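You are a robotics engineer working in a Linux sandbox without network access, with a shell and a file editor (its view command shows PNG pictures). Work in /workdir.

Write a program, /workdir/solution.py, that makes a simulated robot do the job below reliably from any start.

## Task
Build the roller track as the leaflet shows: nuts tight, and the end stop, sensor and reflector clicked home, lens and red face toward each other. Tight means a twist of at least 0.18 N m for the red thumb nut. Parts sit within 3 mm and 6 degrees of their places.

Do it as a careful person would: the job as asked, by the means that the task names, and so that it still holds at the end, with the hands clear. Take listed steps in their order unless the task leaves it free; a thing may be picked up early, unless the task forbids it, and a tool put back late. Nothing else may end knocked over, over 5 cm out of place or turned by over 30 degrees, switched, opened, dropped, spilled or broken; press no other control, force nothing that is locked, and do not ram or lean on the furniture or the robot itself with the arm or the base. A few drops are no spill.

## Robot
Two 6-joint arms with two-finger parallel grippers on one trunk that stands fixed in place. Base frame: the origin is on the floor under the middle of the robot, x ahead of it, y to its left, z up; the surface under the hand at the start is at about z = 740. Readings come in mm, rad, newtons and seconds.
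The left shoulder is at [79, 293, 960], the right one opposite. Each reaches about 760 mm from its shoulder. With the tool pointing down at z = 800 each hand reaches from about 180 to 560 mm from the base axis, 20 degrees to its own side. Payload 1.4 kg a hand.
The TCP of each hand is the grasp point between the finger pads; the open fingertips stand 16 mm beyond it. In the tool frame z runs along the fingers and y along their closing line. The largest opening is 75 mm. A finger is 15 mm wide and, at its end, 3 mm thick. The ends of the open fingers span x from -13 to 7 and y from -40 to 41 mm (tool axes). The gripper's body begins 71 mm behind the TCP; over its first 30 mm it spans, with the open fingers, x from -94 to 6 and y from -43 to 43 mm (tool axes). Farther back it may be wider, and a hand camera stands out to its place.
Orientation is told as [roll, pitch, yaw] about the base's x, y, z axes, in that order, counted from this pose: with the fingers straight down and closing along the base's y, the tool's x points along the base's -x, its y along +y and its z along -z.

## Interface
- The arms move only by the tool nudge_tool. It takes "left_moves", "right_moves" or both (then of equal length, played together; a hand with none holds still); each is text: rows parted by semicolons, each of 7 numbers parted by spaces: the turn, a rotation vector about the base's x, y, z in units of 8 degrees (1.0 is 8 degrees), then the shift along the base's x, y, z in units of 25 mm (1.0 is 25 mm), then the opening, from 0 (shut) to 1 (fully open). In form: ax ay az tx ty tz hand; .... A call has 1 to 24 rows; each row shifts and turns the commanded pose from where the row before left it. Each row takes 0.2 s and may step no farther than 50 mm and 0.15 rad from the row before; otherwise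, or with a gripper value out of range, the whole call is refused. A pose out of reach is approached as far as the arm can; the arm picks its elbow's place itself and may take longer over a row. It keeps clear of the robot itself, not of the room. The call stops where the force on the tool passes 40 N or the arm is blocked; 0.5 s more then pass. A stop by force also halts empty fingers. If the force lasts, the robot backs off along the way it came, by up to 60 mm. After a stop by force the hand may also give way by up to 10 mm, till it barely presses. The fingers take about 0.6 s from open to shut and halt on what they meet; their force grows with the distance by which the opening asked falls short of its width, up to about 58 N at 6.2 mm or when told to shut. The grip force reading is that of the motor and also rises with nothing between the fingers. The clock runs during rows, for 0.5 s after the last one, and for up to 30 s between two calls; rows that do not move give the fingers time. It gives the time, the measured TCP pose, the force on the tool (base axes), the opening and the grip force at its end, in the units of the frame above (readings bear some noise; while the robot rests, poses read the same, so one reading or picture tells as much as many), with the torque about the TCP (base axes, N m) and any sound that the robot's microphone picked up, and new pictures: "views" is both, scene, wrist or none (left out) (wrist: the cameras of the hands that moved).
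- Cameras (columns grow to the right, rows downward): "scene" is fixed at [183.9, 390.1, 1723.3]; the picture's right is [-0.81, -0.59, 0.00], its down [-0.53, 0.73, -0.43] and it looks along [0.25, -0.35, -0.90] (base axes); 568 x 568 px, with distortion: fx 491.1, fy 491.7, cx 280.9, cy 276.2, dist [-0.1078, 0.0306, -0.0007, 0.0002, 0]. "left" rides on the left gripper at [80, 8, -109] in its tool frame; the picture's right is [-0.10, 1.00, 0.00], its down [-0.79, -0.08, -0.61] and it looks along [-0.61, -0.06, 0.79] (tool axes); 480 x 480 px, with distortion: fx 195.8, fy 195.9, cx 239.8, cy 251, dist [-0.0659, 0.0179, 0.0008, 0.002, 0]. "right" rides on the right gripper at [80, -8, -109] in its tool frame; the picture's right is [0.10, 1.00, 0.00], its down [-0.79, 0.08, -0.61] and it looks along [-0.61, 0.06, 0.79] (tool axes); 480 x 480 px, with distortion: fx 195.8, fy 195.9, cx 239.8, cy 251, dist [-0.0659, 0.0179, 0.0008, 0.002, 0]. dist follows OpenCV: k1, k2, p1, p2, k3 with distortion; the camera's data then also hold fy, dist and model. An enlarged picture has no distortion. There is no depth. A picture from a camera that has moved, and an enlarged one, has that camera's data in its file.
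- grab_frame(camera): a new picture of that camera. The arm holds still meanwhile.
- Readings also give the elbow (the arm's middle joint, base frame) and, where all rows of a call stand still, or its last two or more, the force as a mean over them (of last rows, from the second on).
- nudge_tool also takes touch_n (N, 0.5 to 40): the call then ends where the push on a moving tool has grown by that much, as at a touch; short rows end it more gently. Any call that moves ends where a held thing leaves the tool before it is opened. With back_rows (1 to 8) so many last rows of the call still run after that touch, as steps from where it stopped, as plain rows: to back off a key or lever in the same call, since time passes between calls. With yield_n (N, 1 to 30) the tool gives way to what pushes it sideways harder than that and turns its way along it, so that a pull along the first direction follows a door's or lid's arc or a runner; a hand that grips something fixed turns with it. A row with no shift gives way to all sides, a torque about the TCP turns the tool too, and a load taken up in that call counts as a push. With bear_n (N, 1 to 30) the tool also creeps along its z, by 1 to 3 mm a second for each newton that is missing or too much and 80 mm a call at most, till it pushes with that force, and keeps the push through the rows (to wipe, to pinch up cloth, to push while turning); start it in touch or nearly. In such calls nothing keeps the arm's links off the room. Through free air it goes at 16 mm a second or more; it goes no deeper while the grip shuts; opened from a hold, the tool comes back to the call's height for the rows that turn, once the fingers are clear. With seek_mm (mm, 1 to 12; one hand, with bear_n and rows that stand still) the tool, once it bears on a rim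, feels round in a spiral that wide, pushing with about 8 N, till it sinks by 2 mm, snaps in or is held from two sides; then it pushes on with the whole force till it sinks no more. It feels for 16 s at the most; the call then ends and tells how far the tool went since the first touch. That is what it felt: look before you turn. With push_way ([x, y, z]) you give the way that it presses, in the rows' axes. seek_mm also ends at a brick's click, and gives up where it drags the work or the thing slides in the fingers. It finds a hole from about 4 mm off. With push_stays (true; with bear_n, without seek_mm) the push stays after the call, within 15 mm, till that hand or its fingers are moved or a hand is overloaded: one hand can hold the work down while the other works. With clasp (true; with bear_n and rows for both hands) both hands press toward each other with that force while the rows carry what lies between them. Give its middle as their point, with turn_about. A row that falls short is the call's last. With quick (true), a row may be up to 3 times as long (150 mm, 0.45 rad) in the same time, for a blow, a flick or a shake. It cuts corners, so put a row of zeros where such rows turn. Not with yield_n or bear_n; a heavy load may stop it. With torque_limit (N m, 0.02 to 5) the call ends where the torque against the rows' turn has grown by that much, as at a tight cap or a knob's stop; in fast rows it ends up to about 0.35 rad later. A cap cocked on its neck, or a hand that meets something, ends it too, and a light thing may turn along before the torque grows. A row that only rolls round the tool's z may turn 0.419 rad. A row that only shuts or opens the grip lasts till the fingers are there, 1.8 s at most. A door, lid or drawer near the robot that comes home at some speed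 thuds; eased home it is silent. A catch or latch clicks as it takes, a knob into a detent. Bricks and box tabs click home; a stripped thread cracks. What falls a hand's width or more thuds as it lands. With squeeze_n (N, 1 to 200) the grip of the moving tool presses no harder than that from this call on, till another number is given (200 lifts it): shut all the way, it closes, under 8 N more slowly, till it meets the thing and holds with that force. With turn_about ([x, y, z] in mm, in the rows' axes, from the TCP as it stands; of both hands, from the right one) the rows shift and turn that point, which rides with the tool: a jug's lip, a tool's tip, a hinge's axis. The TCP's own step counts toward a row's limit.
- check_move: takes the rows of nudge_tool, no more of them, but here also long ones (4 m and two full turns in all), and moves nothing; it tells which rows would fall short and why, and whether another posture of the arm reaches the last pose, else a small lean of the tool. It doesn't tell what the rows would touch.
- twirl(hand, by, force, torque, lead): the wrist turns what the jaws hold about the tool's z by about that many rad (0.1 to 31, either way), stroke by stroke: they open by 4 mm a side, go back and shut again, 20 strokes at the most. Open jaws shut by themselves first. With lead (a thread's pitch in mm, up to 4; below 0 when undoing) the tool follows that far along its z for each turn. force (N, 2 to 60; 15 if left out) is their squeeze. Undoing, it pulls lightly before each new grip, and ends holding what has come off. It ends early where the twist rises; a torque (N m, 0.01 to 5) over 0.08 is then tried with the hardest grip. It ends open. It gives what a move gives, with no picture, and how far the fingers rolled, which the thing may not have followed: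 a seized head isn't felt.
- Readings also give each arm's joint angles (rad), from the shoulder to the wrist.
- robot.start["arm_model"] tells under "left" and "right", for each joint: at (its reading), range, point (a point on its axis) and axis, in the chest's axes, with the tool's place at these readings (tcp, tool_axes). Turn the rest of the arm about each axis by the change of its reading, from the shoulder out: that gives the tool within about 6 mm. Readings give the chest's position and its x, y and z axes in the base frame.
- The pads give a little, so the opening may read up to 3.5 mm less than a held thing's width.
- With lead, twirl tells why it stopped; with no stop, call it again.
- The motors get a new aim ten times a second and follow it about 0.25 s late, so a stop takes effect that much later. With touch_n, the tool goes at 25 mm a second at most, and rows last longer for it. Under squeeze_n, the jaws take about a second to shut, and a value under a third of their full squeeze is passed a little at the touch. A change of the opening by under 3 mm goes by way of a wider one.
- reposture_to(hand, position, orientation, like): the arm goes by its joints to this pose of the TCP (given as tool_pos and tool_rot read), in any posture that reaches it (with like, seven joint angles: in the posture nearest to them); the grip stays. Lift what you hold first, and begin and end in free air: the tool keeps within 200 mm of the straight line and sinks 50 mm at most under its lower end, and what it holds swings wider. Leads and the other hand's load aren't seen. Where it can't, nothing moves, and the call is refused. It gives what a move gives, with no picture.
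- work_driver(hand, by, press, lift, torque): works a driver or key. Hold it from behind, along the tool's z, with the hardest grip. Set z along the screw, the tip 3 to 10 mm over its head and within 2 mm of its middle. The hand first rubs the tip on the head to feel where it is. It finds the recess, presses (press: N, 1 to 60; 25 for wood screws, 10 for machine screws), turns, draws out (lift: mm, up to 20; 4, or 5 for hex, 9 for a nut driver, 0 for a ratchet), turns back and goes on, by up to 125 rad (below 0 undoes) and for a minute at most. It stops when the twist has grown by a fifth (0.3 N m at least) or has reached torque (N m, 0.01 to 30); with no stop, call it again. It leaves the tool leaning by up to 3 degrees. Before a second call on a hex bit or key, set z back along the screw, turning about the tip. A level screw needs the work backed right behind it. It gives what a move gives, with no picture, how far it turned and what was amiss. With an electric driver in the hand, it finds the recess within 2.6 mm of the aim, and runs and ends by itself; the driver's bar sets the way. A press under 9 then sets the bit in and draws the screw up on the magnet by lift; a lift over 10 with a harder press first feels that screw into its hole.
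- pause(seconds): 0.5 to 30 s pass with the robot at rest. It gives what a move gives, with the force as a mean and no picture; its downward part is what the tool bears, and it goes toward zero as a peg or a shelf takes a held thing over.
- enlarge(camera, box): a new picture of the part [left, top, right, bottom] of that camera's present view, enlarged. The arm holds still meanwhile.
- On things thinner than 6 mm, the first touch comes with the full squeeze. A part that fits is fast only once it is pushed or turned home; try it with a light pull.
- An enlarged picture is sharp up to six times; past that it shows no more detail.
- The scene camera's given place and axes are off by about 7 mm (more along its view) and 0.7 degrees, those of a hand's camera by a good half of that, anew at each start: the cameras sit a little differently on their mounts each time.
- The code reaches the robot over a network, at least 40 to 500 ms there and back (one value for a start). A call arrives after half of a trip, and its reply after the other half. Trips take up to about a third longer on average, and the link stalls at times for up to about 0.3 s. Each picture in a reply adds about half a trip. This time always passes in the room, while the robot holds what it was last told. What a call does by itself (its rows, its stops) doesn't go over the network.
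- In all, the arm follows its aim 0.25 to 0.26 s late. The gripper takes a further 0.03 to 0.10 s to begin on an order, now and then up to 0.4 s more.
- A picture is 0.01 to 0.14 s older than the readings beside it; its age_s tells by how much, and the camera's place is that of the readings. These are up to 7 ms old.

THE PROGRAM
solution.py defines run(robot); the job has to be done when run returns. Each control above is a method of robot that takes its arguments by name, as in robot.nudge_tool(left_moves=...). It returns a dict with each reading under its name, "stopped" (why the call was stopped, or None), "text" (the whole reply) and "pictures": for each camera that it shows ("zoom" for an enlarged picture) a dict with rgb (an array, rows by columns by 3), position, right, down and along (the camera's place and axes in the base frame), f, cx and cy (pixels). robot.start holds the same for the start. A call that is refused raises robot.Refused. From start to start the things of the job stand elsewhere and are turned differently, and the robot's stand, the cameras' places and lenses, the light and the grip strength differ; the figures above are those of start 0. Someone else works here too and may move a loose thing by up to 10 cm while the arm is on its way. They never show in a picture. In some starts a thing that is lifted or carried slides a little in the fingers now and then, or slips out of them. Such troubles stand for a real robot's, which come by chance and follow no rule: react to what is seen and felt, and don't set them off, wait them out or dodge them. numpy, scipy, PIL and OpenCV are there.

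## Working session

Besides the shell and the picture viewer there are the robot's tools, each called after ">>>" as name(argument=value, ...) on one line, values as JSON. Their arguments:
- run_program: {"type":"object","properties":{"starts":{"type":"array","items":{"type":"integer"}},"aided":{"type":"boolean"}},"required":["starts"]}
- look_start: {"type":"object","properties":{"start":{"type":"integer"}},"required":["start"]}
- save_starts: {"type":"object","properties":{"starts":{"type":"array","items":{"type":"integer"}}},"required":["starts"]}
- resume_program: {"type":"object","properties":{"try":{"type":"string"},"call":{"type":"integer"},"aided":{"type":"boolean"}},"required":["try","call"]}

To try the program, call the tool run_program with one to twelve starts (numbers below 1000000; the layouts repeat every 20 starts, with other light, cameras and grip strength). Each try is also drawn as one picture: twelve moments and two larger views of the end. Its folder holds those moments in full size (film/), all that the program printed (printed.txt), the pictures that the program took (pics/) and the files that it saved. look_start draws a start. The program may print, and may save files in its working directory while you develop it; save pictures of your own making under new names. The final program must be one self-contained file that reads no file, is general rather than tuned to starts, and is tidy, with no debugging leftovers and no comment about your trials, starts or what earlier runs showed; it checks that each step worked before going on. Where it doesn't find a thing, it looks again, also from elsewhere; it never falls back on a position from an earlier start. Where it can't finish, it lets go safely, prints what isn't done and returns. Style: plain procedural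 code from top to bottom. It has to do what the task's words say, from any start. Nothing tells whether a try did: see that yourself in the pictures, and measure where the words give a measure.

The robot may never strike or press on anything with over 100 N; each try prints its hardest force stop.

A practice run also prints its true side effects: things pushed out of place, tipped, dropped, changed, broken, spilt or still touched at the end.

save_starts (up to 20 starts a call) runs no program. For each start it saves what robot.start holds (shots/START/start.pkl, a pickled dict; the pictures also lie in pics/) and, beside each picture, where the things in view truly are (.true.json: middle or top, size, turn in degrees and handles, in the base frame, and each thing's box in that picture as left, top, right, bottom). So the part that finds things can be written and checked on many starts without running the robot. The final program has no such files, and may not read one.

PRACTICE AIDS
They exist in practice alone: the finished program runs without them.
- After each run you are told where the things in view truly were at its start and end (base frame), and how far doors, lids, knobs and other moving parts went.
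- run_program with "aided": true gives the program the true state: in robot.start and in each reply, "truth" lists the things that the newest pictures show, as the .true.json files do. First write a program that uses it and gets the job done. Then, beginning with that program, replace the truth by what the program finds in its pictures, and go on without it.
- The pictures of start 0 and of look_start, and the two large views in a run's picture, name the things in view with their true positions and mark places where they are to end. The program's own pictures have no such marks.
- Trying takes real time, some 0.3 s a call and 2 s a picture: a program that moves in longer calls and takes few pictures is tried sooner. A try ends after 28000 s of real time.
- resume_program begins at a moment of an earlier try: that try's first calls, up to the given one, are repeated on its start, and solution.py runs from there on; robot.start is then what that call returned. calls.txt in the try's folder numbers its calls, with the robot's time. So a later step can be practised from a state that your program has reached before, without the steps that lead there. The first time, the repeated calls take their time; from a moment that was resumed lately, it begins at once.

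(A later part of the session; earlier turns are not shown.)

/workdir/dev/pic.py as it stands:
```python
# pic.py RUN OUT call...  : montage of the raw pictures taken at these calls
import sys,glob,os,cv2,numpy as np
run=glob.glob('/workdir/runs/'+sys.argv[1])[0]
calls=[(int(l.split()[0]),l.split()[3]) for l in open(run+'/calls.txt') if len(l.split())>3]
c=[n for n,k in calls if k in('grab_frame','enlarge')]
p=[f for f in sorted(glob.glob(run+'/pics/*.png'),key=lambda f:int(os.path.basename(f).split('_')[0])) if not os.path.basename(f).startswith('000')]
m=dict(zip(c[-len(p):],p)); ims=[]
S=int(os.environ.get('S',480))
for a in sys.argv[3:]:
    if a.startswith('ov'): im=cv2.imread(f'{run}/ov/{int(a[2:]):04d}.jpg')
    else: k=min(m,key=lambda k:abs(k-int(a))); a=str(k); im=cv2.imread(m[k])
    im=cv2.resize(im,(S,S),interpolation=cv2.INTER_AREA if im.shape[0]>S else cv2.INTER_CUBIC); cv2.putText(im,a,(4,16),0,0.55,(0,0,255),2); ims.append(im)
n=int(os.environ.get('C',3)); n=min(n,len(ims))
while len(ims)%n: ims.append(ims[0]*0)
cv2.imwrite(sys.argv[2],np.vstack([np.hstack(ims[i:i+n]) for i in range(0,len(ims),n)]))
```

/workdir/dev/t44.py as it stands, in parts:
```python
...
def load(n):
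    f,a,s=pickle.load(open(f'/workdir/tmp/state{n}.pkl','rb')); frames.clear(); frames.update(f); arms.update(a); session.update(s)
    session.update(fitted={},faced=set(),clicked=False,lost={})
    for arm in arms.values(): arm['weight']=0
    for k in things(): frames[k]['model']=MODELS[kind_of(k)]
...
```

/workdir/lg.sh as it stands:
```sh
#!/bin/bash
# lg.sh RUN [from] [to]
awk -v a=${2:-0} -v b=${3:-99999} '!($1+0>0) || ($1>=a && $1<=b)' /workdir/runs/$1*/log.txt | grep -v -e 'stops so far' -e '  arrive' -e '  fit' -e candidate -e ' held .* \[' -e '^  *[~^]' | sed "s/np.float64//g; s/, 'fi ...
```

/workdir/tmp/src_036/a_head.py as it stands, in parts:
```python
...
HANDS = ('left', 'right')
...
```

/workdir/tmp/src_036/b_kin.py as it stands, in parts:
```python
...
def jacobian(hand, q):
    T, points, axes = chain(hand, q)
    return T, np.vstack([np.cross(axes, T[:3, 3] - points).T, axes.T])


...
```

```bash
cd /workdir && cat > dev/t101.py <<'EOF'
import sys, pickle, glob, os, numpy as np
exec(open('src/a_head.py').read()); exec(open('src/b_kin.py').read())
np.set_printoptions(precision=3, suppress=True, linewidth=220)
bins=[0.4,0.55,0.62,0.68,0.74,0.8,0.88,0.96,1.1,1.4,3]
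rows=[]
for d in sorted(sum([glob.glob(f'runs/{p}_*') for p in sys.argv[1:]],[])):
    cks=sorted(glob.glob(d+'/ck/*.pkl'),key=lambda p:int(os.path.basename(p)[:-4]))
    if not cks or not os.path.exists(d+'/rec.pkl'): continue
    f,a,s,c=pickle.load(open(cks[-1],'rb')); rec=pickle.load(open(d+'/rec.pkl','rb')); arr=pickle.load(open(d+'/arrive.pkl','rb'))
    for hand in HANDS:
        free={r[0] for r in arr if r[1]==hand and not r[8]}
        v=[]
        for n,k,kw,r in rec:
            if n in free and hand+'_tool_pos' in r:
                q=np.delete(r[hand+'_joint angles'],2); T,J=jacobian(hand,q); J[:3]/=1000
                tau=J.T@np.r_[r[hand+'_wrist_force'],r[hand+'_wrist_torque']]; v.append((q[2],abs(tau[3]),q[3]))
        v=np.array(v)
        cells=[]
        for lo,hi in zip(bins,bins[1:]):
            m=(v[:,0]>=lo)&(v[:,0]<hi); cells.append('%4.1f/%-3d'%(np.percentile(v[m,1],75),m.sum()) if m.sum() else ' '*8)
        rows.append((a[hand]['offsets'][3],d[5:],hand[0],a[hand]['offsets'][1:3],' '.join(cells)))
print(' '*42,' '.join('%8.2f'%b for b in bins[:-1]))
for r in sorted(rows,key=lambda r:r[0]): print('%6.3f %-13s %s %-16s %s'%r)
EOF
python dev/t101.py 035 036 034 | awk 'NR==1 || NR%3==0 || $1>0.035'
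```

```text
                                               0.40     0.55     0.62     0.68     0.74     0.80     0.88     0.96     1.10     1.40
-0.054 035_start62   r [0.001 0.009]     0.4/4    1.6/1    1.3/6    1.5/1                      1.4/14   1.0/56   0.8/60   0.7/103
-0.027 034_start17   l [0.002 0.017]     1.2/1    0.4/1             2.1/2                      0.1/1    1.1/13   0.5/26   0.9/25 
-0.023 036_start110  l [-0.001  0.001]                                                0.9/4    1.0/16   0.9/63   0.6/48   0.7/82 
-0.015 036_start111  l [ 0.005 -0.   ]   1.0/2    1.6/5    0.4/1    0.1/2    0.4/4    0.7/6    1.2/10   1.5/62   0.5/55   0.8/91 
-0.011 034_start8    l [-0.     0.005]                                       1.1/2             0.1/1    0.6/10   1.1/17   0.9/50 
-0.007 036_start108  l [ 0.003 -0.002]   1.4/1    0.3/1    1.0/7    0.4/1             1.9/15   0.7/8    0.8/23   0.3/29   0.7/107
 0.000 034_start9    r [-0.002  0.013]            1.6/1                               1.4/2    0.3/2    0.9/11   0.8/12   0.9/43 
 0.005 035_start75   l [-0.002  0.015]            2.6/6    2.0/11                     0.3/2    0.8/14   1.1/46   1.0/54   0.7/124
 0.010 035_start64   l [-0.     0.007]                     1.8/1    2.1/2    1.7/1    0.5/7    1.5/45   1.2/84   0.7/14   0.6/49 
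 0.013 035_start70   r [ 0.004 -0.002]   1.1/8    0.8/4    1.5/3    0.6/8    0.5/3    1.1/11   1.7/15   1.3/46   0.8/63   0.7/139
 0.014 036_start102  l [0.007 0.005]              2.0/1    0.0/1    0.6/5    1.8/12   1.8/28   0.4/4    0.9/34   0.9/34   0.6/75 
 0.022 035_start78   l [0.005 0.004]              0.5/2    1.0/7                               0.6/5    0.8/63   1.0/49   0.7/106
 0.026 035_start79   r [-0.004  0.009]                                                                  0.7/16   1.1/29   0.9/105
 0.032 034_start13   r [-0.003  0.018]            1.7/2                                        1.1/1    0.4/6    1.0/19   0.8/39 
 0.034 035_start64   r [0.001 0.007]                                                  1.6/2             1.2/2    1.3/9    1.1/38 
 0.037 036_start104  r [-0.001  0.007]                     0.1/1    2.0/11   1.2/8    0.6/9    0.7/3    1.3/36   0.6/36   0.9/98 
 0.039 034_start1    l [0.003 0.001]                                                  1.7/1    0.3/1    0.8/5    0.6/23   0.9/34 
 0.040 034_start12   l [ 0.007 -0.003]            1.5/2    2.5/1             1.9/1             0.3/1    0.8/7    1.4/14   0.8/40 
 0.041 035_start61   l [-0.002  0.006]            3.1/1    1.6/3    1.9/2    0.7/1    0.5/4    1.0/8    1.1/14   1.0/70   0.7/115
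 0.042 036_start101  l [-0.002  0.004]            0.1/1    1.1/6    1.6/3    1.4/1    0.7/1    1.5/10   0.4/15   0.9/61   0.6/96 
 0.043 035_start78   r [ 0.006 -0.004]   2.2/1    2.0/6    1.5/8    1.4/3             1.8/5    1.4/22   0.7/31   0.6/26   0.7/97 
 0.043 036_start108  r [-0.     0.007]                                       2.0/4    0.8/2    1.2/12   0.7/40   0.9/57   0.8/93 
 0.048 035_start68   r [-0.004  0.007]            0.7/1    1.8/2    1.3/4    1.1/4    1.0/12   1.5/40   1.1/69   0.8/281  0.9/134
 0.050 035_start67   l [ 0.01 -0.  ]                       1.9/2    2.2/3    2.1/9    1.4/24   0.5/4    0.4/23   0.3/16   0.7/69 
 0.052 036_start107  l [0.007 0.002]     1.7/9    1.7/11   1.8/4                      0.1/5    0.1/1    0.6/23   0.8/58   0.8/60 
 0.056 035_start79   l [0.005 0.001]                                         1.0/2    1.3/5    1.7/5    0.5/25   1.0/54   0.8/102
 0.056 034_start0    r [-0.005  0.017]   2.1/1    1.9/1             1.4/3    1.3/8                      1.8/1    1.3/13   1.0/36 
 0.059 036_start100  r [-0.001  0.018]                     1.6/9    1.7/4    0.1/1    1.8/6    1.1/15   0.6/9    1.0/94   0.9/117
 0.061 035_start60   r [0.001 0.012]              2.6/1    1.1/1    1.6/16            1.1/7    1.3/8    1.2/19   1.3/82   0.8/98 
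 0.076 034_start1    r [-0.005  0.02 ]   3.4/1    2.1/1                               1.1/4    0.5/4    0.9/5    1.2/28   0.7/60 
 0.082 036_start107  r [0.    0.006]              2.8/2    2.4/13   2.0/23   1.4/16   1.7/16   1.0/22   1.1/70   0.7/69   0.5/87 
 0.084 036_start101  r [0.002 0.014]              2.6/3    2.2/16   2.3/2    2.0/3    1.6/12   0.8/7    0.7/28   0.7/28   0.7/73 
 0.084 035_start67   r [ 0.007 -0.001]   2.7/34   2.3/27   2.0/11   1.3/6    1.5/31   1.1/77   1.1/12   1.1/12   1.0/23   0.8/94 
 0.086 035_start61   r [-0.     0.011]   3.4/14   2.5/1    2.4/1             1.5/1    1.2/12   0.4/11   0.7/22   0.5/14   0.9/52 
 0.089 036_start105  l [0.002 0.   ]                                1.5/5    1.8/12   1.0/1    1.3/1    1.2/29   1.0/56   0.6/104
```

```bash
cd /workdir && W=190 ./lg.sh 036_start111 1150 1500 | grep -v guess | cut -c1-190
```

```text
1152 2426.3 home stop 6 [[0.1, 1.13, 0.05], [0.09, 1.13, 0.11]] [2.8, 1.0, 5.6] True
1156 2433.9 FITTED stop True [[-0.75, 1.29, -1.23], [-0.71, 1.29, -1.17]]
1156 2433.9 CHECKPOINT stop fitted resume at 1155
1156 2433.9 take right sensor {pitch: 10, width: 22.8, opening: 36.8, loose: 36.8} [529.36, -201.17, 737.07] 0.04
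1162 2452.5 miss sensor [-0.92, -0.28, 1.06, -0.0, -0.0, 0.0]
1163 2454.0 width sensor 21.9
1169 2466.5 lookout left [392.48, 117.53, 895.2] [0.0, 291.37, 154.93]
1171 2472.9 CHECKPOINT sensor held resume at 1170
1174 2475.8 line sensor 16.5 [[-15.15, -0.13, -0.31]]
1179 2482.8 line sensor 16.5 [[-4.26, 1.08, -0.69]]
1184 2489.4 line sensor 16.5 [[20.1, -1.17, -1.08]]
1188 2495.2 line sensor 16.5 [[-0.07, 0.58, -0.36]]
1191 2500.1 pressed sensor [[-16.29, -0.5, 0.14]] 0
1194 2509.3 TROUBLE the arm did not get there: out of reach, approached as far as the arm can: row 1 
1201 2521.6 lookout left [353.02, 170.35, 911.18] [0.0, 352.33, 142.35]
1203 2528.7 CHECKPOINT sensor held resume at 1202
1206 2531.5 line sensor 16.5 [[-1.43, 0.73, 0.68]]
1209 2535.2 line sensor 16.5 [[-0.26, -0.27, 0.34]]
1212 2539.8 pressed sensor [[10.75, -3.23, 5.31]] 0
1218 2548.8 line sensor 16.5 [[1.88, 0.09, 0.53]]
1223 2555.0 line sensor 16.5 [[0.88, -1.48, 0.7]]
1228 2561.3 line sensor 16.5 [[-0.32, 0.88, 0.31]]
1231 2566.0 pressed sensor [[-0.25, -0.74, 9.86]] 0
1232 2571.7 rubbed sensor [[0.95, 1.68, 10.01]] 4
1235 2573.5 pressed sensor [[-1.12, 1.66, 10.14]] 4
1237 2582.5 rubbed sensor [[0.6, 2.36, 10.82]] 6
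1240 2584.2 pressed sensor [[-9.93, 1.25, 8.29]] 6
1244 2589.8 line sensor 16.5 [[-6.86, 0.69, -0.36]]
1248 2596.0 line sensor 16.5 [[-4.1, 1.01, 0.77]]
1253 2602.1 line sensor 16.5 [[0.6, -0.78, 0.55]]
1256 2606.6 pressed sensor [[10.25, 1.13, 21.11]] 0
1257 2612.7 rubbed sensor [[7.0, 2.04, 14.38]] 4
1260 2615.0 pressed sensor [[7.27, 2.38, 13.91]] 4
1262 2624.2 rubbed sensor [[7.71, 3.78, 14.75]] 6
1265 2626.6 pressed sensor [[6.98, 3.1, 15.04]] 6
1272 2635.9 line sensor 16.5 [[5.16, 0.4, 1.23]]
1277 2642.0 line sensor 16.5 [[5.07, 0.03, 0.96]]
1282 2648.0 line sensor 16.5 [[5.08, -0.38, 1.16]]
1287 2654.1 line sensor 16.5 [[5.1, -0.53, 1.22]]
1290 2658.5 pressed sensor [[5.94, -1.31, 15.41]] 0
1291 2664.4 rubbed sensor [[6.89, -0.26, 15.78]] 4
1294 2666.7 pressed sensor [[5.88, -1.05, 15.35]] 4
1296 2675.9 rubbed sensor [[6.72, 1.04, 16.06]] 6
1299 2678.2 pressed sensor [[-1.29, -0.87, 0.92]] 6
1302 2682.2 home sensor 6 [[2.73, -0.64, 0.41]] [2.6, 2.9, 8.1] False
1305 2685.6 home sensor 10 [[1.8, -0.4, 0.42]] [-0.5, -1.3, 10.0] False
1308 2689.3 home sensor 15 [[1.16, -0.38, 0.4]] [2.0, 1.6, 14.5] False
1314 2696.8 home sensor 20 [[-0.88, -1.44, 0.6]] [0.4, 1.7, 18.8] False
1322 2708.2 FITTED sensor False [[0.0, 0.0, -0.0]]
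1325 2712.0 FITTED sensor False [[0.0, -0.0, 0.0]]
1335 2741.6 FOUND sensor True [351.94, -79.77, 781.43] [-0.01, -0.96, -0.26]
1335 2741.6 TROUBLE the sensor has not stayed in its place 
1335 2741.6 take right sensor {pitch: 72, width: 22.8, opening: 44.3, loose: 36.8} [351.94, -79.77, 781.43] 1.28
1343 2766.2 miss sensor [-0.75, 1.0, -1.53, -0.02, -0.01, 0.0]
1344 2768.3 width sensor 27.8
1354 2794.8 FOUND sensor True [347.35, -81.13, 782.45] [-0.03, -0.96, -0.27]
1354 2794.8 TROUBLE the fingers missed the sensor 
1354 2794.8 take right sensor {pitch: 72, width: 22.8, opening: 40.55, loose: 36.8} [347.35, -81.13, 782.45] 1.54
1364 2822.4 miss sensor [0.64, 1.1, 1.52, 0.01, 0.01, -0.01]
1365 2823.9 width sensor 22.1
1367 2826.3 park sensor [530.0, -300.0, 738.71] -45.000000000000014 [0.0, 0.0, 1.0]
1372 2839.3 landed sensor [0.87, 0.36, 1.0, 0.01, 0.0, -0.0]
1379 2850.6 facing sensor [1.04, 1.02, 0.06, 0.56, 0.03, 0.61, 0.61, 0.33, 0.22, 0.37, 0.52, 1.03]
1379 2850.6 take right sensor {pitch: 10, width: 20, opening: 34.0, loose: 34} [530.73, -300.13, 738.56] 0.03
1386 2867.8 miss sensor [0.43, -0.87, -0.39, 0.0, 0.01, -0.0]
1387 2869.2 width sensor 19.2
1392 2877.5 lookout left [396.8, 118.14, 892.39] [79.19, 295.54, 123.62]
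1394 2884.8 CHECKPOINT sensor held resume at 1393
1400 2891.5 line sensor 16.5 [[0.83, 0.51, -3.01]]
1403 2894.6 line sensor 16.5 [[0.29, 0.71, -0.77]]
1406 2898.8 pressed sensor [[0.47, -0.1, 3.59]] 0
1409 2902.1 home sensor 6 [[-0.31, 0.34, -0.54]] [1.7, -0.6, 7.0] True
1413 2909.3 FITTED sensor True [[-0.66, 0.05, -0.82]]
1413 2909.3 CHECKPOINT sensor fitted resume at 1412
1417 2920.2 facing reflector [1.1, 1.1, 0.24, 0.34, 0.24, 0.27, 0.19, 0.02, 0.28, -0.03, 0.1, 1.1]
1417 2920.2 take right reflector {pitch: 30, width: 22.8, opening: 36.8, loose: 36.8} [456.98, -207.27, 745.05] 0.03
1422 2932.7 miss reflector [0.29, 0.17, 0.78, -0.0, 0.01, 0.0]
1423 2934.2 width reflector 23.2
1430 2946.4 lookout left [540.34, 124.06, 891.79] [0.0, 305.97, 123.62]
1432 2953.5 CHECKPOINT reflector held resume at 1431
1438 2960.3 line reflector 16.5 [[-0.38, 8.15, -2.07]]
1444 2969.7 line reflector 16.5 [[-0.5, 0.3, -5.99]]
1450 2977.1 line reflector 16.5 [[0.88, -0.73, 6.35]]
1453 2980.5 line reflector 16.5 [[0.06, 0.38, -4.65]]
1456 2984.2 pressed reflector [[0.0, 2.92, 2.13]] 0
1459 2987.7 home reflector 6 [[-0.31, 3.76, 2.97]] [-1.1, -1.6, 7.1] True
1464 2995.0 FITTED reflector True [[0.19, -0.63, -0.07]]
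1464 2995.0 CHECKPOINT reflector fitted resume at 1462
1468 3010.7 END
```

View /workdir/runs/036_start111/film.png

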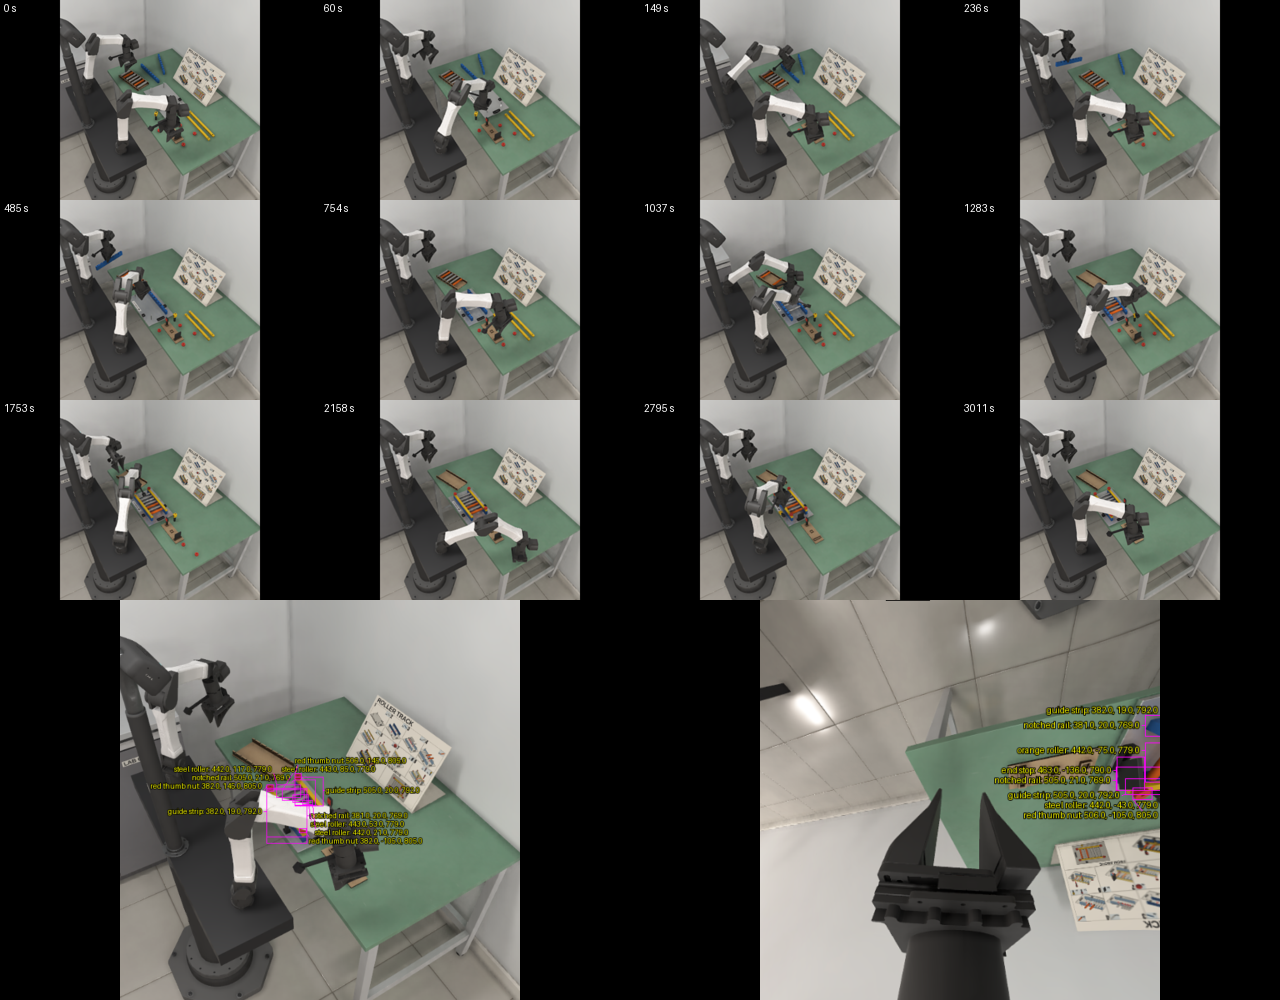

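```bash
cd /workdir && awk '$1>=1156 && $1<=1195' runs/036_start111/log.txt | grep -a "sensor\|arrive" | cut -c1-170
```

```text
1156 2433.9 take right sensor {'pitch': 10, 'width': 22.8, 'opening': 36.8, 'loose': 36.8, 'final': True, 'cost': 0.04000000000000001} [529.36, -201.17, 737.07] 0.04
1157 2442.0   arrive l free move [-189.  423.   67.] off [-0.77  0.51 -0.45] dq [-6 -2  4 -3 -5 -2] F [3.4 2.6 2.2]
1158 2446.7   arrive r free move [ 82. -61.  23.] off [-0.75  0.65  0.42] dq [ 1 -1  1  1 -1 -8] F [1.4 0.1 1. ]
1159 2446.7   fit sensor ov517 share 0.95 sup 0.90 n 41 surprise 0.5 slack 0
1160 2449.4   arrive r free move [  1.   0. -35.] off [ 1.46 -0.52  0.3 ] dq [  0   6 -12   6   3   3] F [ 2.1 -0.4  0.3]
1161 2449.4   fit sensor ov518 share 0.80 sup 0.64 n 51 surprise 0.5 slack 0
1162 2452.5   arrive r free move [ -1.   1. -27.] off [-0.27 -1.09 -0.88] dq [-1 -2  8 -6  3  1] F [-1.1  0.5  1.5]
1162 2452.5 miss sensor [-0.92, -0.28, 1.06, -0.0, -0.0, 0.0]
1163 2454.0 width sensor 21.9
1164 2456.3   arrive r free move [-0.  0. 25.] off [-0.17 -0.04 -2.08] dq [ 0  6 -3  1  1  0] F [-0.4 -0.6 -2.2]
1165 2456.3   fit sensor ov519 share 0.90 sup 0.79 n 30 surprise 1.1 slack 0
1165 2456.3 held sensor [12.57 -0.23 69.54] [170.1   0.1 -90.1]
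1167 2466.5   arrive r free move [-176.  154.   25.] off [-0.51  0.08  0.05] dq [ 1 -3  4 -3  1  3] F [0.6 0.8 0. ]
1169 2466.5   fit sensor ov521 share 1.00 sup 1.00 n 10 surprise 0.5 slack 0
1169 2466.5 held sensor [12.87 -0.25 69.06] [170.    0.2 -90.2]
1170 2472.9   arrive l free move [  94. -333.  -64.] off [ 0.48 -0.02 -2.05] dq [  1   1   4 -10   4   2] F [-3.4  0.4  0. ]
1171 2472.9 CHECKPOINT sensor held resume at 1170
1172 2475.8   arrive r free move [ -0.   1. -18.] off [0.28 0.74 0.62] dq [  1   5 -11  10   1   0] F [2.5 1.6 0.9]
1173 2475.8   fit sensor ov523 share 1.00 sup 1.00 n 10 surprise 0.2 slack 0
1173 2475.8 held sensor [13.02 -0.25 68.91] [169.9   0.2 -90.2]
1174 2475.8   fit sensor ov524 share 0.86 sup 0.65 n 127 surprise 12.2 slack 10
1174 2475.8 line sensor 16.5 [[-15.15, -0.13, -0.31]]
1175 2480.2   arrive r free move [-2. -9.  2.] off [-2.05 -3.22 -2.54] dq [-4  0 11 -1 -2  2] F [-1.1 -2.5  1.3]
1176 2481.5   arrive r free move [ 2.  3. -0.] off [-0.03  0.98 -0.78] dq [ 1  2 -1 -3 -2  2] F [ 1.8  1.1 -0.4]
1177 2482.8   arrive r free move [ 0. -1.  0.] off [0.12 0.03 0.03] dq [ 1  0  1  0  2 -4] F [-1.  -1.3  0.8]
1178 2482.8   fit sensor ov525 share 1.00 sup 1.00 n 9 surprise 8.6 slack 0
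1178 2482.8 held sensor [-2.41 -0.87 71.38] [178.    0.6 -89.7]
1179 2482.8   fit sensor ov526 share 0.72 sup 0.46 n 158 surprise 5.4 slack 0
1179 2482.8 line sensor 16.5 [[-4.26, 1.08, -0.69]]
1180 2486.8   arrive r free move [-1. -3.  0.] off [ 0.48  1.   -0.09] dq [ 0  0 -1 -4 -1  4] F [0.3 0.2 0.2]
1181 2488.1   arrive r free move [-0. -1.  0.] off [ 0.93  0.38 -0.03] dq [ 0  0  0 -5  3  4] F [0.9 0.2 0.2]
1182 2489.4   arrive r free move [-1. -0. -0.] off [-0.53 -0.45 -0.37] dq [ 0 -1  2  0  0  0] F [0.7 0.4 0. ]
1183 2489.4   fit sensor ov527 share 0.94 sup 0.90 n 16 surprise 6.8 slack 10
1183 2489.4 held sensor [13.2  -0.52 68.94] [169.6   0.7 -89.6]
1184 2489.4   fit sensor ov528 share 0.58 sup 0.56 n 150 surprise 1.8 slack 0
1184 2489.4 line sensor 16.5 [[20.1, -1.17, -1.08]]
1185 2493.9   arrive r free move [ 4. 13.  2.] off [ 0.02 -1.09  0.61] dq [ 0 -2  0  3  6  2] F [-2.2 -1.2 -2.8]
1186 2495.2   arrive r free move [-0.  1. -0.] off [ 0.66 -0.27  0.14] dq [-2  0 -1  0 -2 -5] F [-0.4  0.3 -2.8]
1187 2495.2   fit sensor ov529 share 1.00 sup 0.93 n 11 surprise 0.2 slack 0
1187 2495.2 held sensor [13.38 -0.45 68.76] [169.6   0.8 -89.6]
1188 2495.2   fit sensor ov530 share 0.72 sup 0.44 n 97 surprise 1.0 slack 0
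1188 2495.2 line sensor 16.5 [[-0.07, 0.58, -0.36]]
1189 2500.1   arrive r push move [ -1.  -0. -10.] off [-0.13 -0.42 -4.47] dq [ -1   9   5 -11  -1   2] F [-0.3  1.2  2.5]
1190 2500.1   fit sensor ov531 share 1.00 sup 0.92 n 9 surprise 0.3 slack 0
1190 2500.1 held sensor [12.78 -0.34 69.89] [169.5   0.7 -89.7]
1191 2500.1   fit sensor ov532 share 0.74 sup 0.68 n 121 surprise 13.2 slack 10
1191 2500.1 pressed sensor [[-16.29, -0.5, 0.14]] 0
1192 2505.1   arrive r free move [-0.  0. 18.] off [-1.27 -0.39 -0.68] dq [ 0 -1  5 -2 -3  0] F [-1.  -0.4 -2.8]
1193 2507.8   arrive r free move [ 2. 12. -0.] off [-0.95 -3.63 -0.85] dq [ -30  -93  139 -122  -67  -29] F [-3.1 -3.1 -1. ]
1195 2510.7   arrive r push move [0. 0. 0.] off [-3.04 -1.44 -2.63] dq [ -20  -68  110 -100  -59  -25] F [3.7 4.7 0.1]
```

```bash
cd /workdir && S=480 C=3 python dev/pic.py 036_start111 tmp/a.png ov518 ov519 ov523 ov524 ov526 ov528
```

```text
(no output)
```

View /workdir/tmp/a.png

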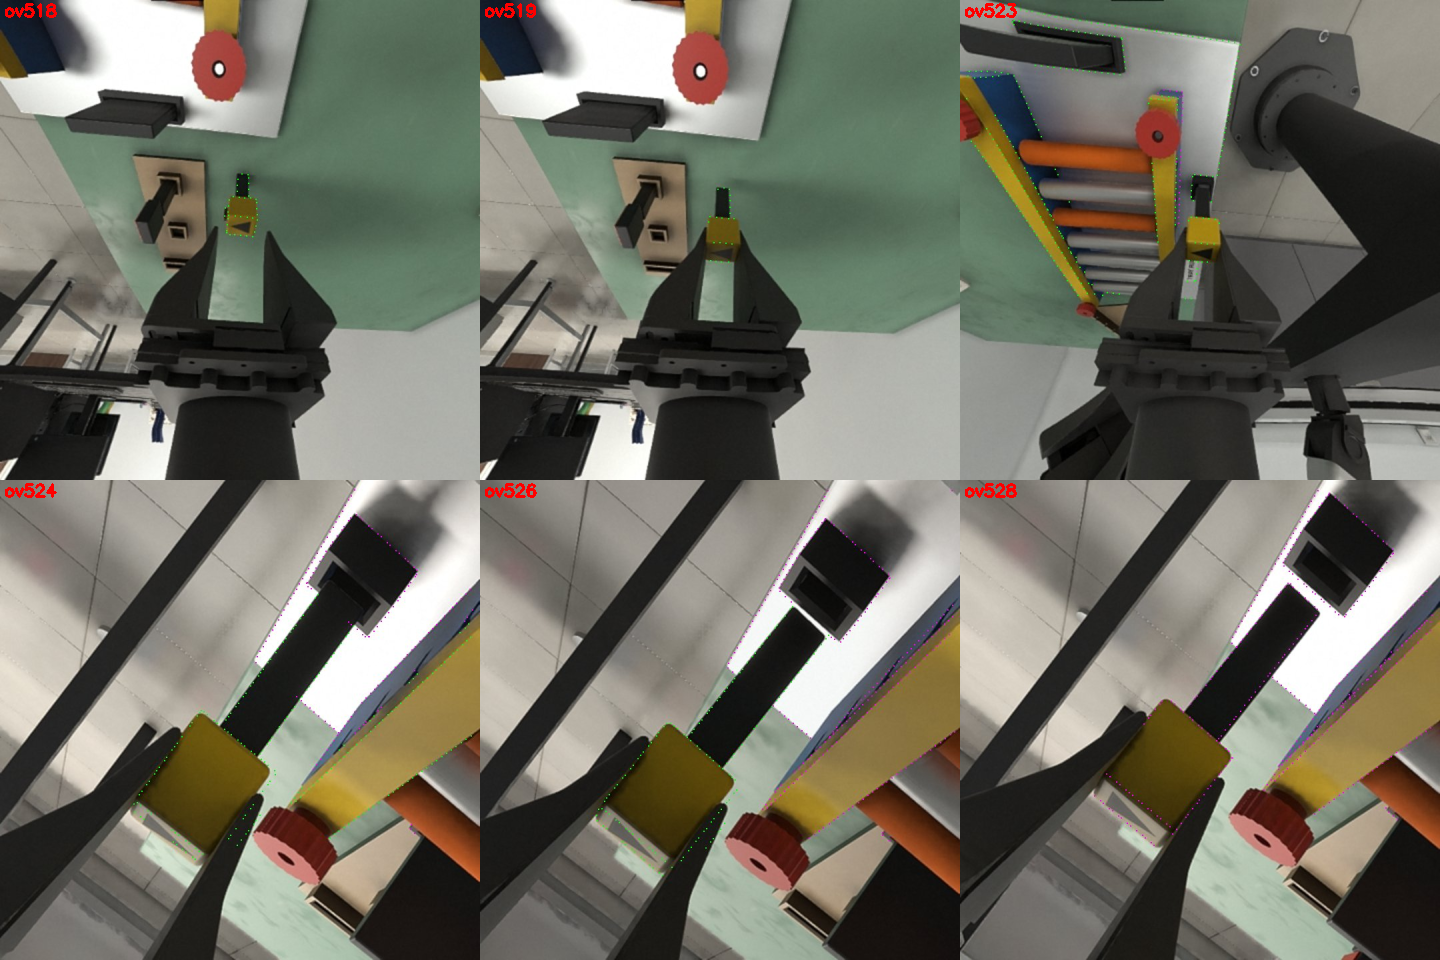

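```bash
cd /workdir && python - <<'EOF'
import pickle,numpy as np
np.set_printoptions(precision=2,suppress=True,linewidth=200)
F=pickle.load(open('runs/036_start111/fits.pkl','rb'))
for n,h,c,key,guess,spread,others,fit in F:
    if key=='sensor' and 1170<n<1215: print(n,h,'share %.2f sup %.2f n %d'%(fit['share'],fit['support'],fit['count']),fit['pose'][:3,3]-guess[:3,3], np.sqrt(np.diag(spread))[:3])
EOF
grep -a "fit " runs/03[56]_*/log.txt | grep -a -v "slack 0" | awk '{print $4}' | sort | uniq -c
for f in runs/03[56]_*/log.txt; do awk -v f=$f '/ held [a-z]+ ?[0-9]* \[/{h=$4} /fit/ && !/slack 0/ && $4==h {print substr(f,6,12), $0}' $f; done | cut -c1-130 | grep -v start111 | head -60
```

```text
1173 right share 1.00 sup 1.00 n 10 [ 0.01 -0.03 -0.68] [0.59 0.75 2.03]
1174 left share 0.76 sup 0.49 n 139 [ 2.36 -0.03 -1.41] [1.45 1.42 1.3 ]
1174 left share 0.75 sup 0.55 n 148 [  4.08   2.28 -11.2 ] [2.82 3.56 3.  ]
1174 left share 0.86 sup 0.65 n 127 [  5.8    3.09 -18.06] [6.23 8.28 6.89]
1178 right share 1.00 sup 1.00 n 9 [  1.8  -11.42  -9.6 ] [0.95 5.51 3.52]
1179 left share 0.72 sup 0.46 n 158 [ 0.47  4.33 -9.84] [1.71 2.09 6.17]
1179 left share 0.72 sup 0.45 n 155 [  0.54   4.52 -10.42] [3.04 3.82 6.74]
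1179 left share 0.73 sup 0.43 n 150 [  1.44   5.02 -13.91] [6.5  8.27 9.15]
1183 right share 0.80 sup 0.51 n 10 [ 1.3  -8.96 -4.39] [0.82 3.98 2.31]
1183 right share 0.80 sup 0.53 n 10 [ 0.95 -6.05 -2.72] [0.88 5.17 4.28]
1183 right share 0.94 sup 0.90 n 16 [  2.48 -14.56 -13.4 ] [1.13 9.14 9.28]
1184 left share 0.58 sup 0.56 n 150 [ 0.58 -1.51 -0.09] [2.62 2.85 1.96]
1184 left share 0.57 sup 0.54 n 153 [ 0.57 -1.37 -0.39] [3.62 4.29 3.34]
1184 left share 0.75 sup 0.43 n 165 [  0.66   3.72 -10.23] [6.77 8.51 7.04]
1187 right share 1.00 sup 0.93 n 11 [ 0.22 -0.07 -0.43] [0.64 0.94 3.6 ]
1188 left share 0.72 sup 0.44 n 97 [ 0.94 -1.21 -1.46] [2.01 2.33 1.82]
1188 left share 0.61 sup 0.08 n 155 [  3.16   0.38 -10.03] [3.13 4.   3.28]
1188 left share 0.52 sup 0.06 n 111 [ 2.84 -1.33 -6.57] [6.34 8.47 7.06]
1190 right share 1.00 sup 0.92 n 9 [ 0.13 -0.06 -0.68] [0.59 0.69 1.42]
1191 left share 0.52 sup 0.52 n 122 [ 0.33  0.3  -1.15] [0.85 0.97 1.3 ]
1191 left share 0.68 sup 0.51 n 136 [  2.18   2.94 -11.46] [2.55 3.41 3.01]
1191 left share 0.74 sup 0.68 n 121 [  5.97   1.57 -18.88] [6.07 8.24 6.91]
1201 right share 0.80 sup 0.62 n 10 [-0.56  4.06  1.5 ] [1.04 6.27 4.38]
1201 right share 0.00 sup 0.00 n 0 [0. 0. 0.] [1.08 7.08 5.66]
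1201 right share 0.00 sup 0.00 n 0 [0. 0. 0.] [ 1.29 10.35 10.  ]
1205 right share 0.78 sup 0.57 n 9 [-0.07 -0.04 -0.36] [0.73 2.53 2.81]
1206 left share 0.71 sup 0.55 n 127 [ 0.99  1.55 -0.7 ] [0.91 2.83 2.74]
1206 left share 0.75 sup 0.52 n 129 [ 0.7   3.2  -6.44] [0.99 4.88 3.92]
1206 left share 0.73 sup 0.50 n 131 [  0.3    5.45 -14.95] [ 1.35 10.34  7.53]
1208 right share 0.88 sup 0.58 n 8 [-0.1  -0.19 -0.27] [0.65 1.32 1.31]
1209 left share 0.75 sup 0.58 n 113 [ 0.31  0.02 -0.67] [0.73 0.67 1.67]
1209 left share 0.76 sup 0.50 n 119 [ 0.08  1.52 -5.69] [0.84 4.03 3.26]
1209 left share 0.71 sup 0.44 n 130 [ -0.35   3.36 -13.76] [1.28 9.96 7.21]
1211 right share 0.64 sup 0.56 n 11 [-0.1  -0.04 -0.03] [0.63 1.06 1.12]
1211 right share 0.80 sup 0.60 n 10 [-0.06 -0.21 -0.05] [0.7  3.46 3.76]
1211 right share 1.00 sup 0.85 n 11 [  1.36  -3.72 -15.49] [1.   8.3  9.06]
1212 left share 0.56 sup 0.07 n 123 [ 0.32  1.7  -3.53] [0.93 5.59 2.93]
1212 left share 0.88 sup 0.66 n 115 [-0.65 -7.57 -4.93] [1.04 6.85 4.07]
      3 cradle
    503 fit
      2 holder
      3 nut
     31 plate
     50 reflector
     26 sensor
      2 stop
      2 strip
035_start60/   77  123.7   fit rail 1 ov124 share 0.99 sup 0.60 n 84 surprise 1.0 slack 4
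035_start60/  108  156.1 CHECKPOINT rail 1 fitted resume at 107
035_start60/  171  260.5   fit rail 2 ov164 share 1.00 sup 0.72 n 73 surprise 0.3 slack 4
035_start60/  182  270.8 CHECKPOINT rail 2 fitted resume at 181
035_start60/  209  312.6   fit steel 5 ov178 share 0.54 sup 0.54 n 61 surprise 1.2 slack 4
035_start60/  216  318.7   fit steel 5 ov182 share 0.76 sup 0.68 n 55 surprise 0.6 slack 4
035_start60/  225  326.8 CHECKPOINT steel 5 fitted resume at 223
035_start60/  261  378.5 CHECKPOINT steel 4 fitted resume at 259
035_start60/  285  419.1   fit steel 3 ov208 share 0.60 sup 0.57 n 73 surprise 1.5 slack 10
035_start60/  296  430.3 CHECKPOINT steel 3 fitted resume at 294
035_start60/  331  483.3 CHECKPOINT steel 1 fitted resume at 329
035_start60/  364  533.1 CHECKPOINT steel 2 fitted resume at 362
035_start60/  401  586.9 CHECKPOINT orange 1 fitted resume at 400
035_start60/  436  640.2   fit orange 2 ov270 share 0.90 sup 0.83 n 61 surprise 1.0 slack 4
035_start60/  437  640.2   fit orange 2 ov271 share 0.81 sup 0.63 n 222 surprise 4.2 slack 4
035_start60/  441  645.7 CHECKPOINT orange 2 fitted resume at 440
035_start60/  485  709.9 CHECKPOINT strip 1 fitted resume at 484
035_start60/  547  812.1 CHECKPOINT strip 2 fitted resume at 546
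035_start60/  671 1039.7 CHECKPOINT nut 2 fitted resume at 670
035_start60/  778 1222.0 CHECKPOINT nut 1 fitted resume at 777
035_start60/  901 1421.6 CHECKPOINT nut 3 fitted resume at 900
035_start60/  917 1445.8   fit nut 4 ov396 share 0.85 sup 0.81 n 13 surprise 0.0 slack 10
035_start60/ 1023 1621.4 CHECKPOINT nut 4 fitted resume at 1022
035_start60/ 1053 1660.2 CHECKPOINT stop fitted resume at 1052
035_start60/ 1075 1699.4   fit sensor ov444 share 0.88 sup 0.64 n 97 surprise 4.4 slack 4
035_start60/ 1085 1709.6 CHECKPOINT sensor fitted resume at 1084
035_start60/ 1134 1777.1 CHECKPOINT reflector fitted resume at 1133
035_start61/  121  161.8 CHECKPOINT rail 1 fitted resume at 120
035_start61/  182  245.3 CHECKPOINT rail 2 fitted resume at 181
035_start61/  214  292.4 CHECKPOINT steel 2 fitted resume at 212
035_start61/  248  341.4 CHECKPOINT steel 1 fitted resume at 246
035_start61/  285  392.3 CHECKPOINT steel 3 fitted resume at 283
035_start61/  314  436.5   fit steel 4 ov218 share 0.67 sup 0.59 n 83 surprise 2.1 slack 4
035_start61/  321  443.7 CHECKPOINT steel 4 fitted resume at 320
035_start61/  362  499.0 CHECKPOINT steel 5 fitted resume at 360
035_start61/  385  540.3   fit orange 1 ov244 share 0.91 sup 0.77 n 76 surprise 2.0 slack 10
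035_start61/  388  542.6   fit orange 1 ov246 share 0.83 sup 0.56 n 63 surprise 0.5 slack 4
035_start61/  393  548.3 CHECKPOINT orange 1 fitted resume at 392
035_start61/  428  602.9 CHECKPOINT orange 2 fitted resume at 427
035_start61/  477  687.9 CHECKPOINT strip 1 fitted resume at 476
035_start61/  555  808.3 CHECKPOINT strip 2 fitted resume at 554
035_start61/  671 1017.3 CHECKPOINT nut 4 fitted resume at 670
035_start61/  794 1209.9 CHECKPOINT nut 1 fitted resume at 793
035_start61/  832 1258.3   fit nut 2 ov381 share 0.80 sup 0.62 n 49 surprise 1.2 slack 4
035_start62/  120  197.9 CHECKPOINT rail 1 fitted resume at 119
035_start62/  183  305.7 CHECKPOINT rail 2 fitted resume at 182
035_start62/  217  365.7 CHECKPOINT steel 2 fitted resume at 215
035_start62/  242  415.2   fit steel 4 ov180 share 0.74 sup 0.62 n 76 surprise 0.4 slack 4
035_start62/  257  434.3 CHECKPOINT steel 4 fitted resume at 255
035_start62/  285  488.2   fit steel 3 ov200 share 0.43 sup 0.36 n 42 surprise 1.0 slack 4
035_start62/  293  500.7 CHECKPOINT steel 3 fitted resume at 292
035_start62/  325  561.3 CHECKPOINT steel 5 fitted resume at 324
035_start62/  358  621.9 CHECKPOINT steel 1 fitted resume at 356
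035_start62/  391  682.5 CHECKPOINT orange 1 fitted resume at 390
035_start62/  416  734.3   fit orange 2 ov256 share 0.86 sup 0.66 n 64 surprise 0.7 slack 4
035_start62/  421  741.9 CHECKPOINT orange 2 fitted resume at 420
035_start62/  574 1073.6 CHECKPOINT strip 2 fitted resume at 573
035_start62/  666 1244.3 CHECKPOINT strip 1 fitted resume at 665
035_start62/  768 1471.1 CHECKPOINT nut 1 fitted resume at 767
035_start62/  879 1701.2 CHECKPOINT nut 2 fitted resume at 878
```

```bash
cd /workdir && python - <<'EOF'
import pickle,glob
for d in sorted(glob.glob('runs/036_*')):
    rec=pickle.load(open(d+'/rec.pkl','rb'))
    print(d[-8:],[(n,str(r['heard'])[:38]) for n,k,kw,r in rec if r.get('heard')])
EOF
```

```text
start100 [(1063, 'snap'), (1102, 'snap'), (1140, 'snap')]
start101 []
start102 [(1048, 'snap'), (1076, 'snap'), (1120, 'snap')]
start103 [(1019, 'snap'), (1068, 'snap'), (1113, 'snap')]
start104 [(1043, 'snap'), (1076, 'snap'), (1115, 'snap')]
start105 [(948, 'snap'), (999, 'snap'), (1038, 'snap')]
start106 [(1010, 'snap'), (1065, 'snap'), (1098, 'snap')]
start107 []
start108 [(988, 'snap'), (1018, 'snap'), (1087, 'snap')]
start109 [(1024, 'snap'), (1051, 'snap'), (1091, 'snap')]
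start110 [(1220, 'snap'), (1252, 'snap'), (1295, 'snap')]
start111 [(1150, 'snap'), (1368, 'pop'), (1407, 'snap'), (1457, 'snap')]
```

```bash
cd /workdir && cat dev/t100.py | head -20; python dev/t100.py 036_start111 1202 stop 1203 1470 12 >/dev/null; ls -t tmp/*.png | head -1
```

```text
# crops of a thing from all pictures in a range:  t100.py RUN CK THING a b [every]
import sys
exec(open('/workdir/dev/ph.py').read())
RUN,CK,NAME,A,B=sys.argv[1:6]; EVERY=int(sys.argv[6]) if len(sys.argv)>6 else 1
fd=load_ck(RUN,int(CK)); ims=[]; last=-99
for c,k,kw,r in fd.events(int(CK)+1,int(B)):
    if k!='grab_frame' or c<int(A) or c<last+EVERY: continue
    h=kw['camera']; p=loadpic(fd.run,fd.map[c]); v=view_from(h,p)
    px=pixels_of(v,NAME,frames[NAME]['model']['points'][::5])
    if len(px)<5 or inside(v,px).mean()<float(os.environ.get("IN",.7)) or lookup(unhidden(v),px[None]).mean()<float(os.environ.get("UN",.6)): continue
    m=(px.min(0)+px.max(0))/2; half=max(np.ptp(px,axis=0).max()*.9,25); k=100/half
    im=cv2.warpAffine((255*(p['rgb'][...,::-1]/255.)**0.7).astype(np.uint8),np.array([[k,0,100-k*m[0]],[0,k,100-k*m[1]]]),(200,200),flags=cv2.INTER_CUBIC)
    for x,y in np.round((px[::2]-m)*k+100).astype(int):
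        if 0<=x<200 and 0<=y<200: im[y,x]=(0,255,0)
    cv2.putText(im,f'{c}{h[0]}',(3,14),0,.5,(0,0,255),1); ims.append(im); last=c
print(len(ims)); ims=ims[:42]; ims+=[ims[0]*0]*(-len(ims)%7)
cv2.imwrite('tmp/m.png',np.vstack([np.hstack(ims[i:i+7]) for i in range(0,len(ims),7)]))
tmp/m.png
```

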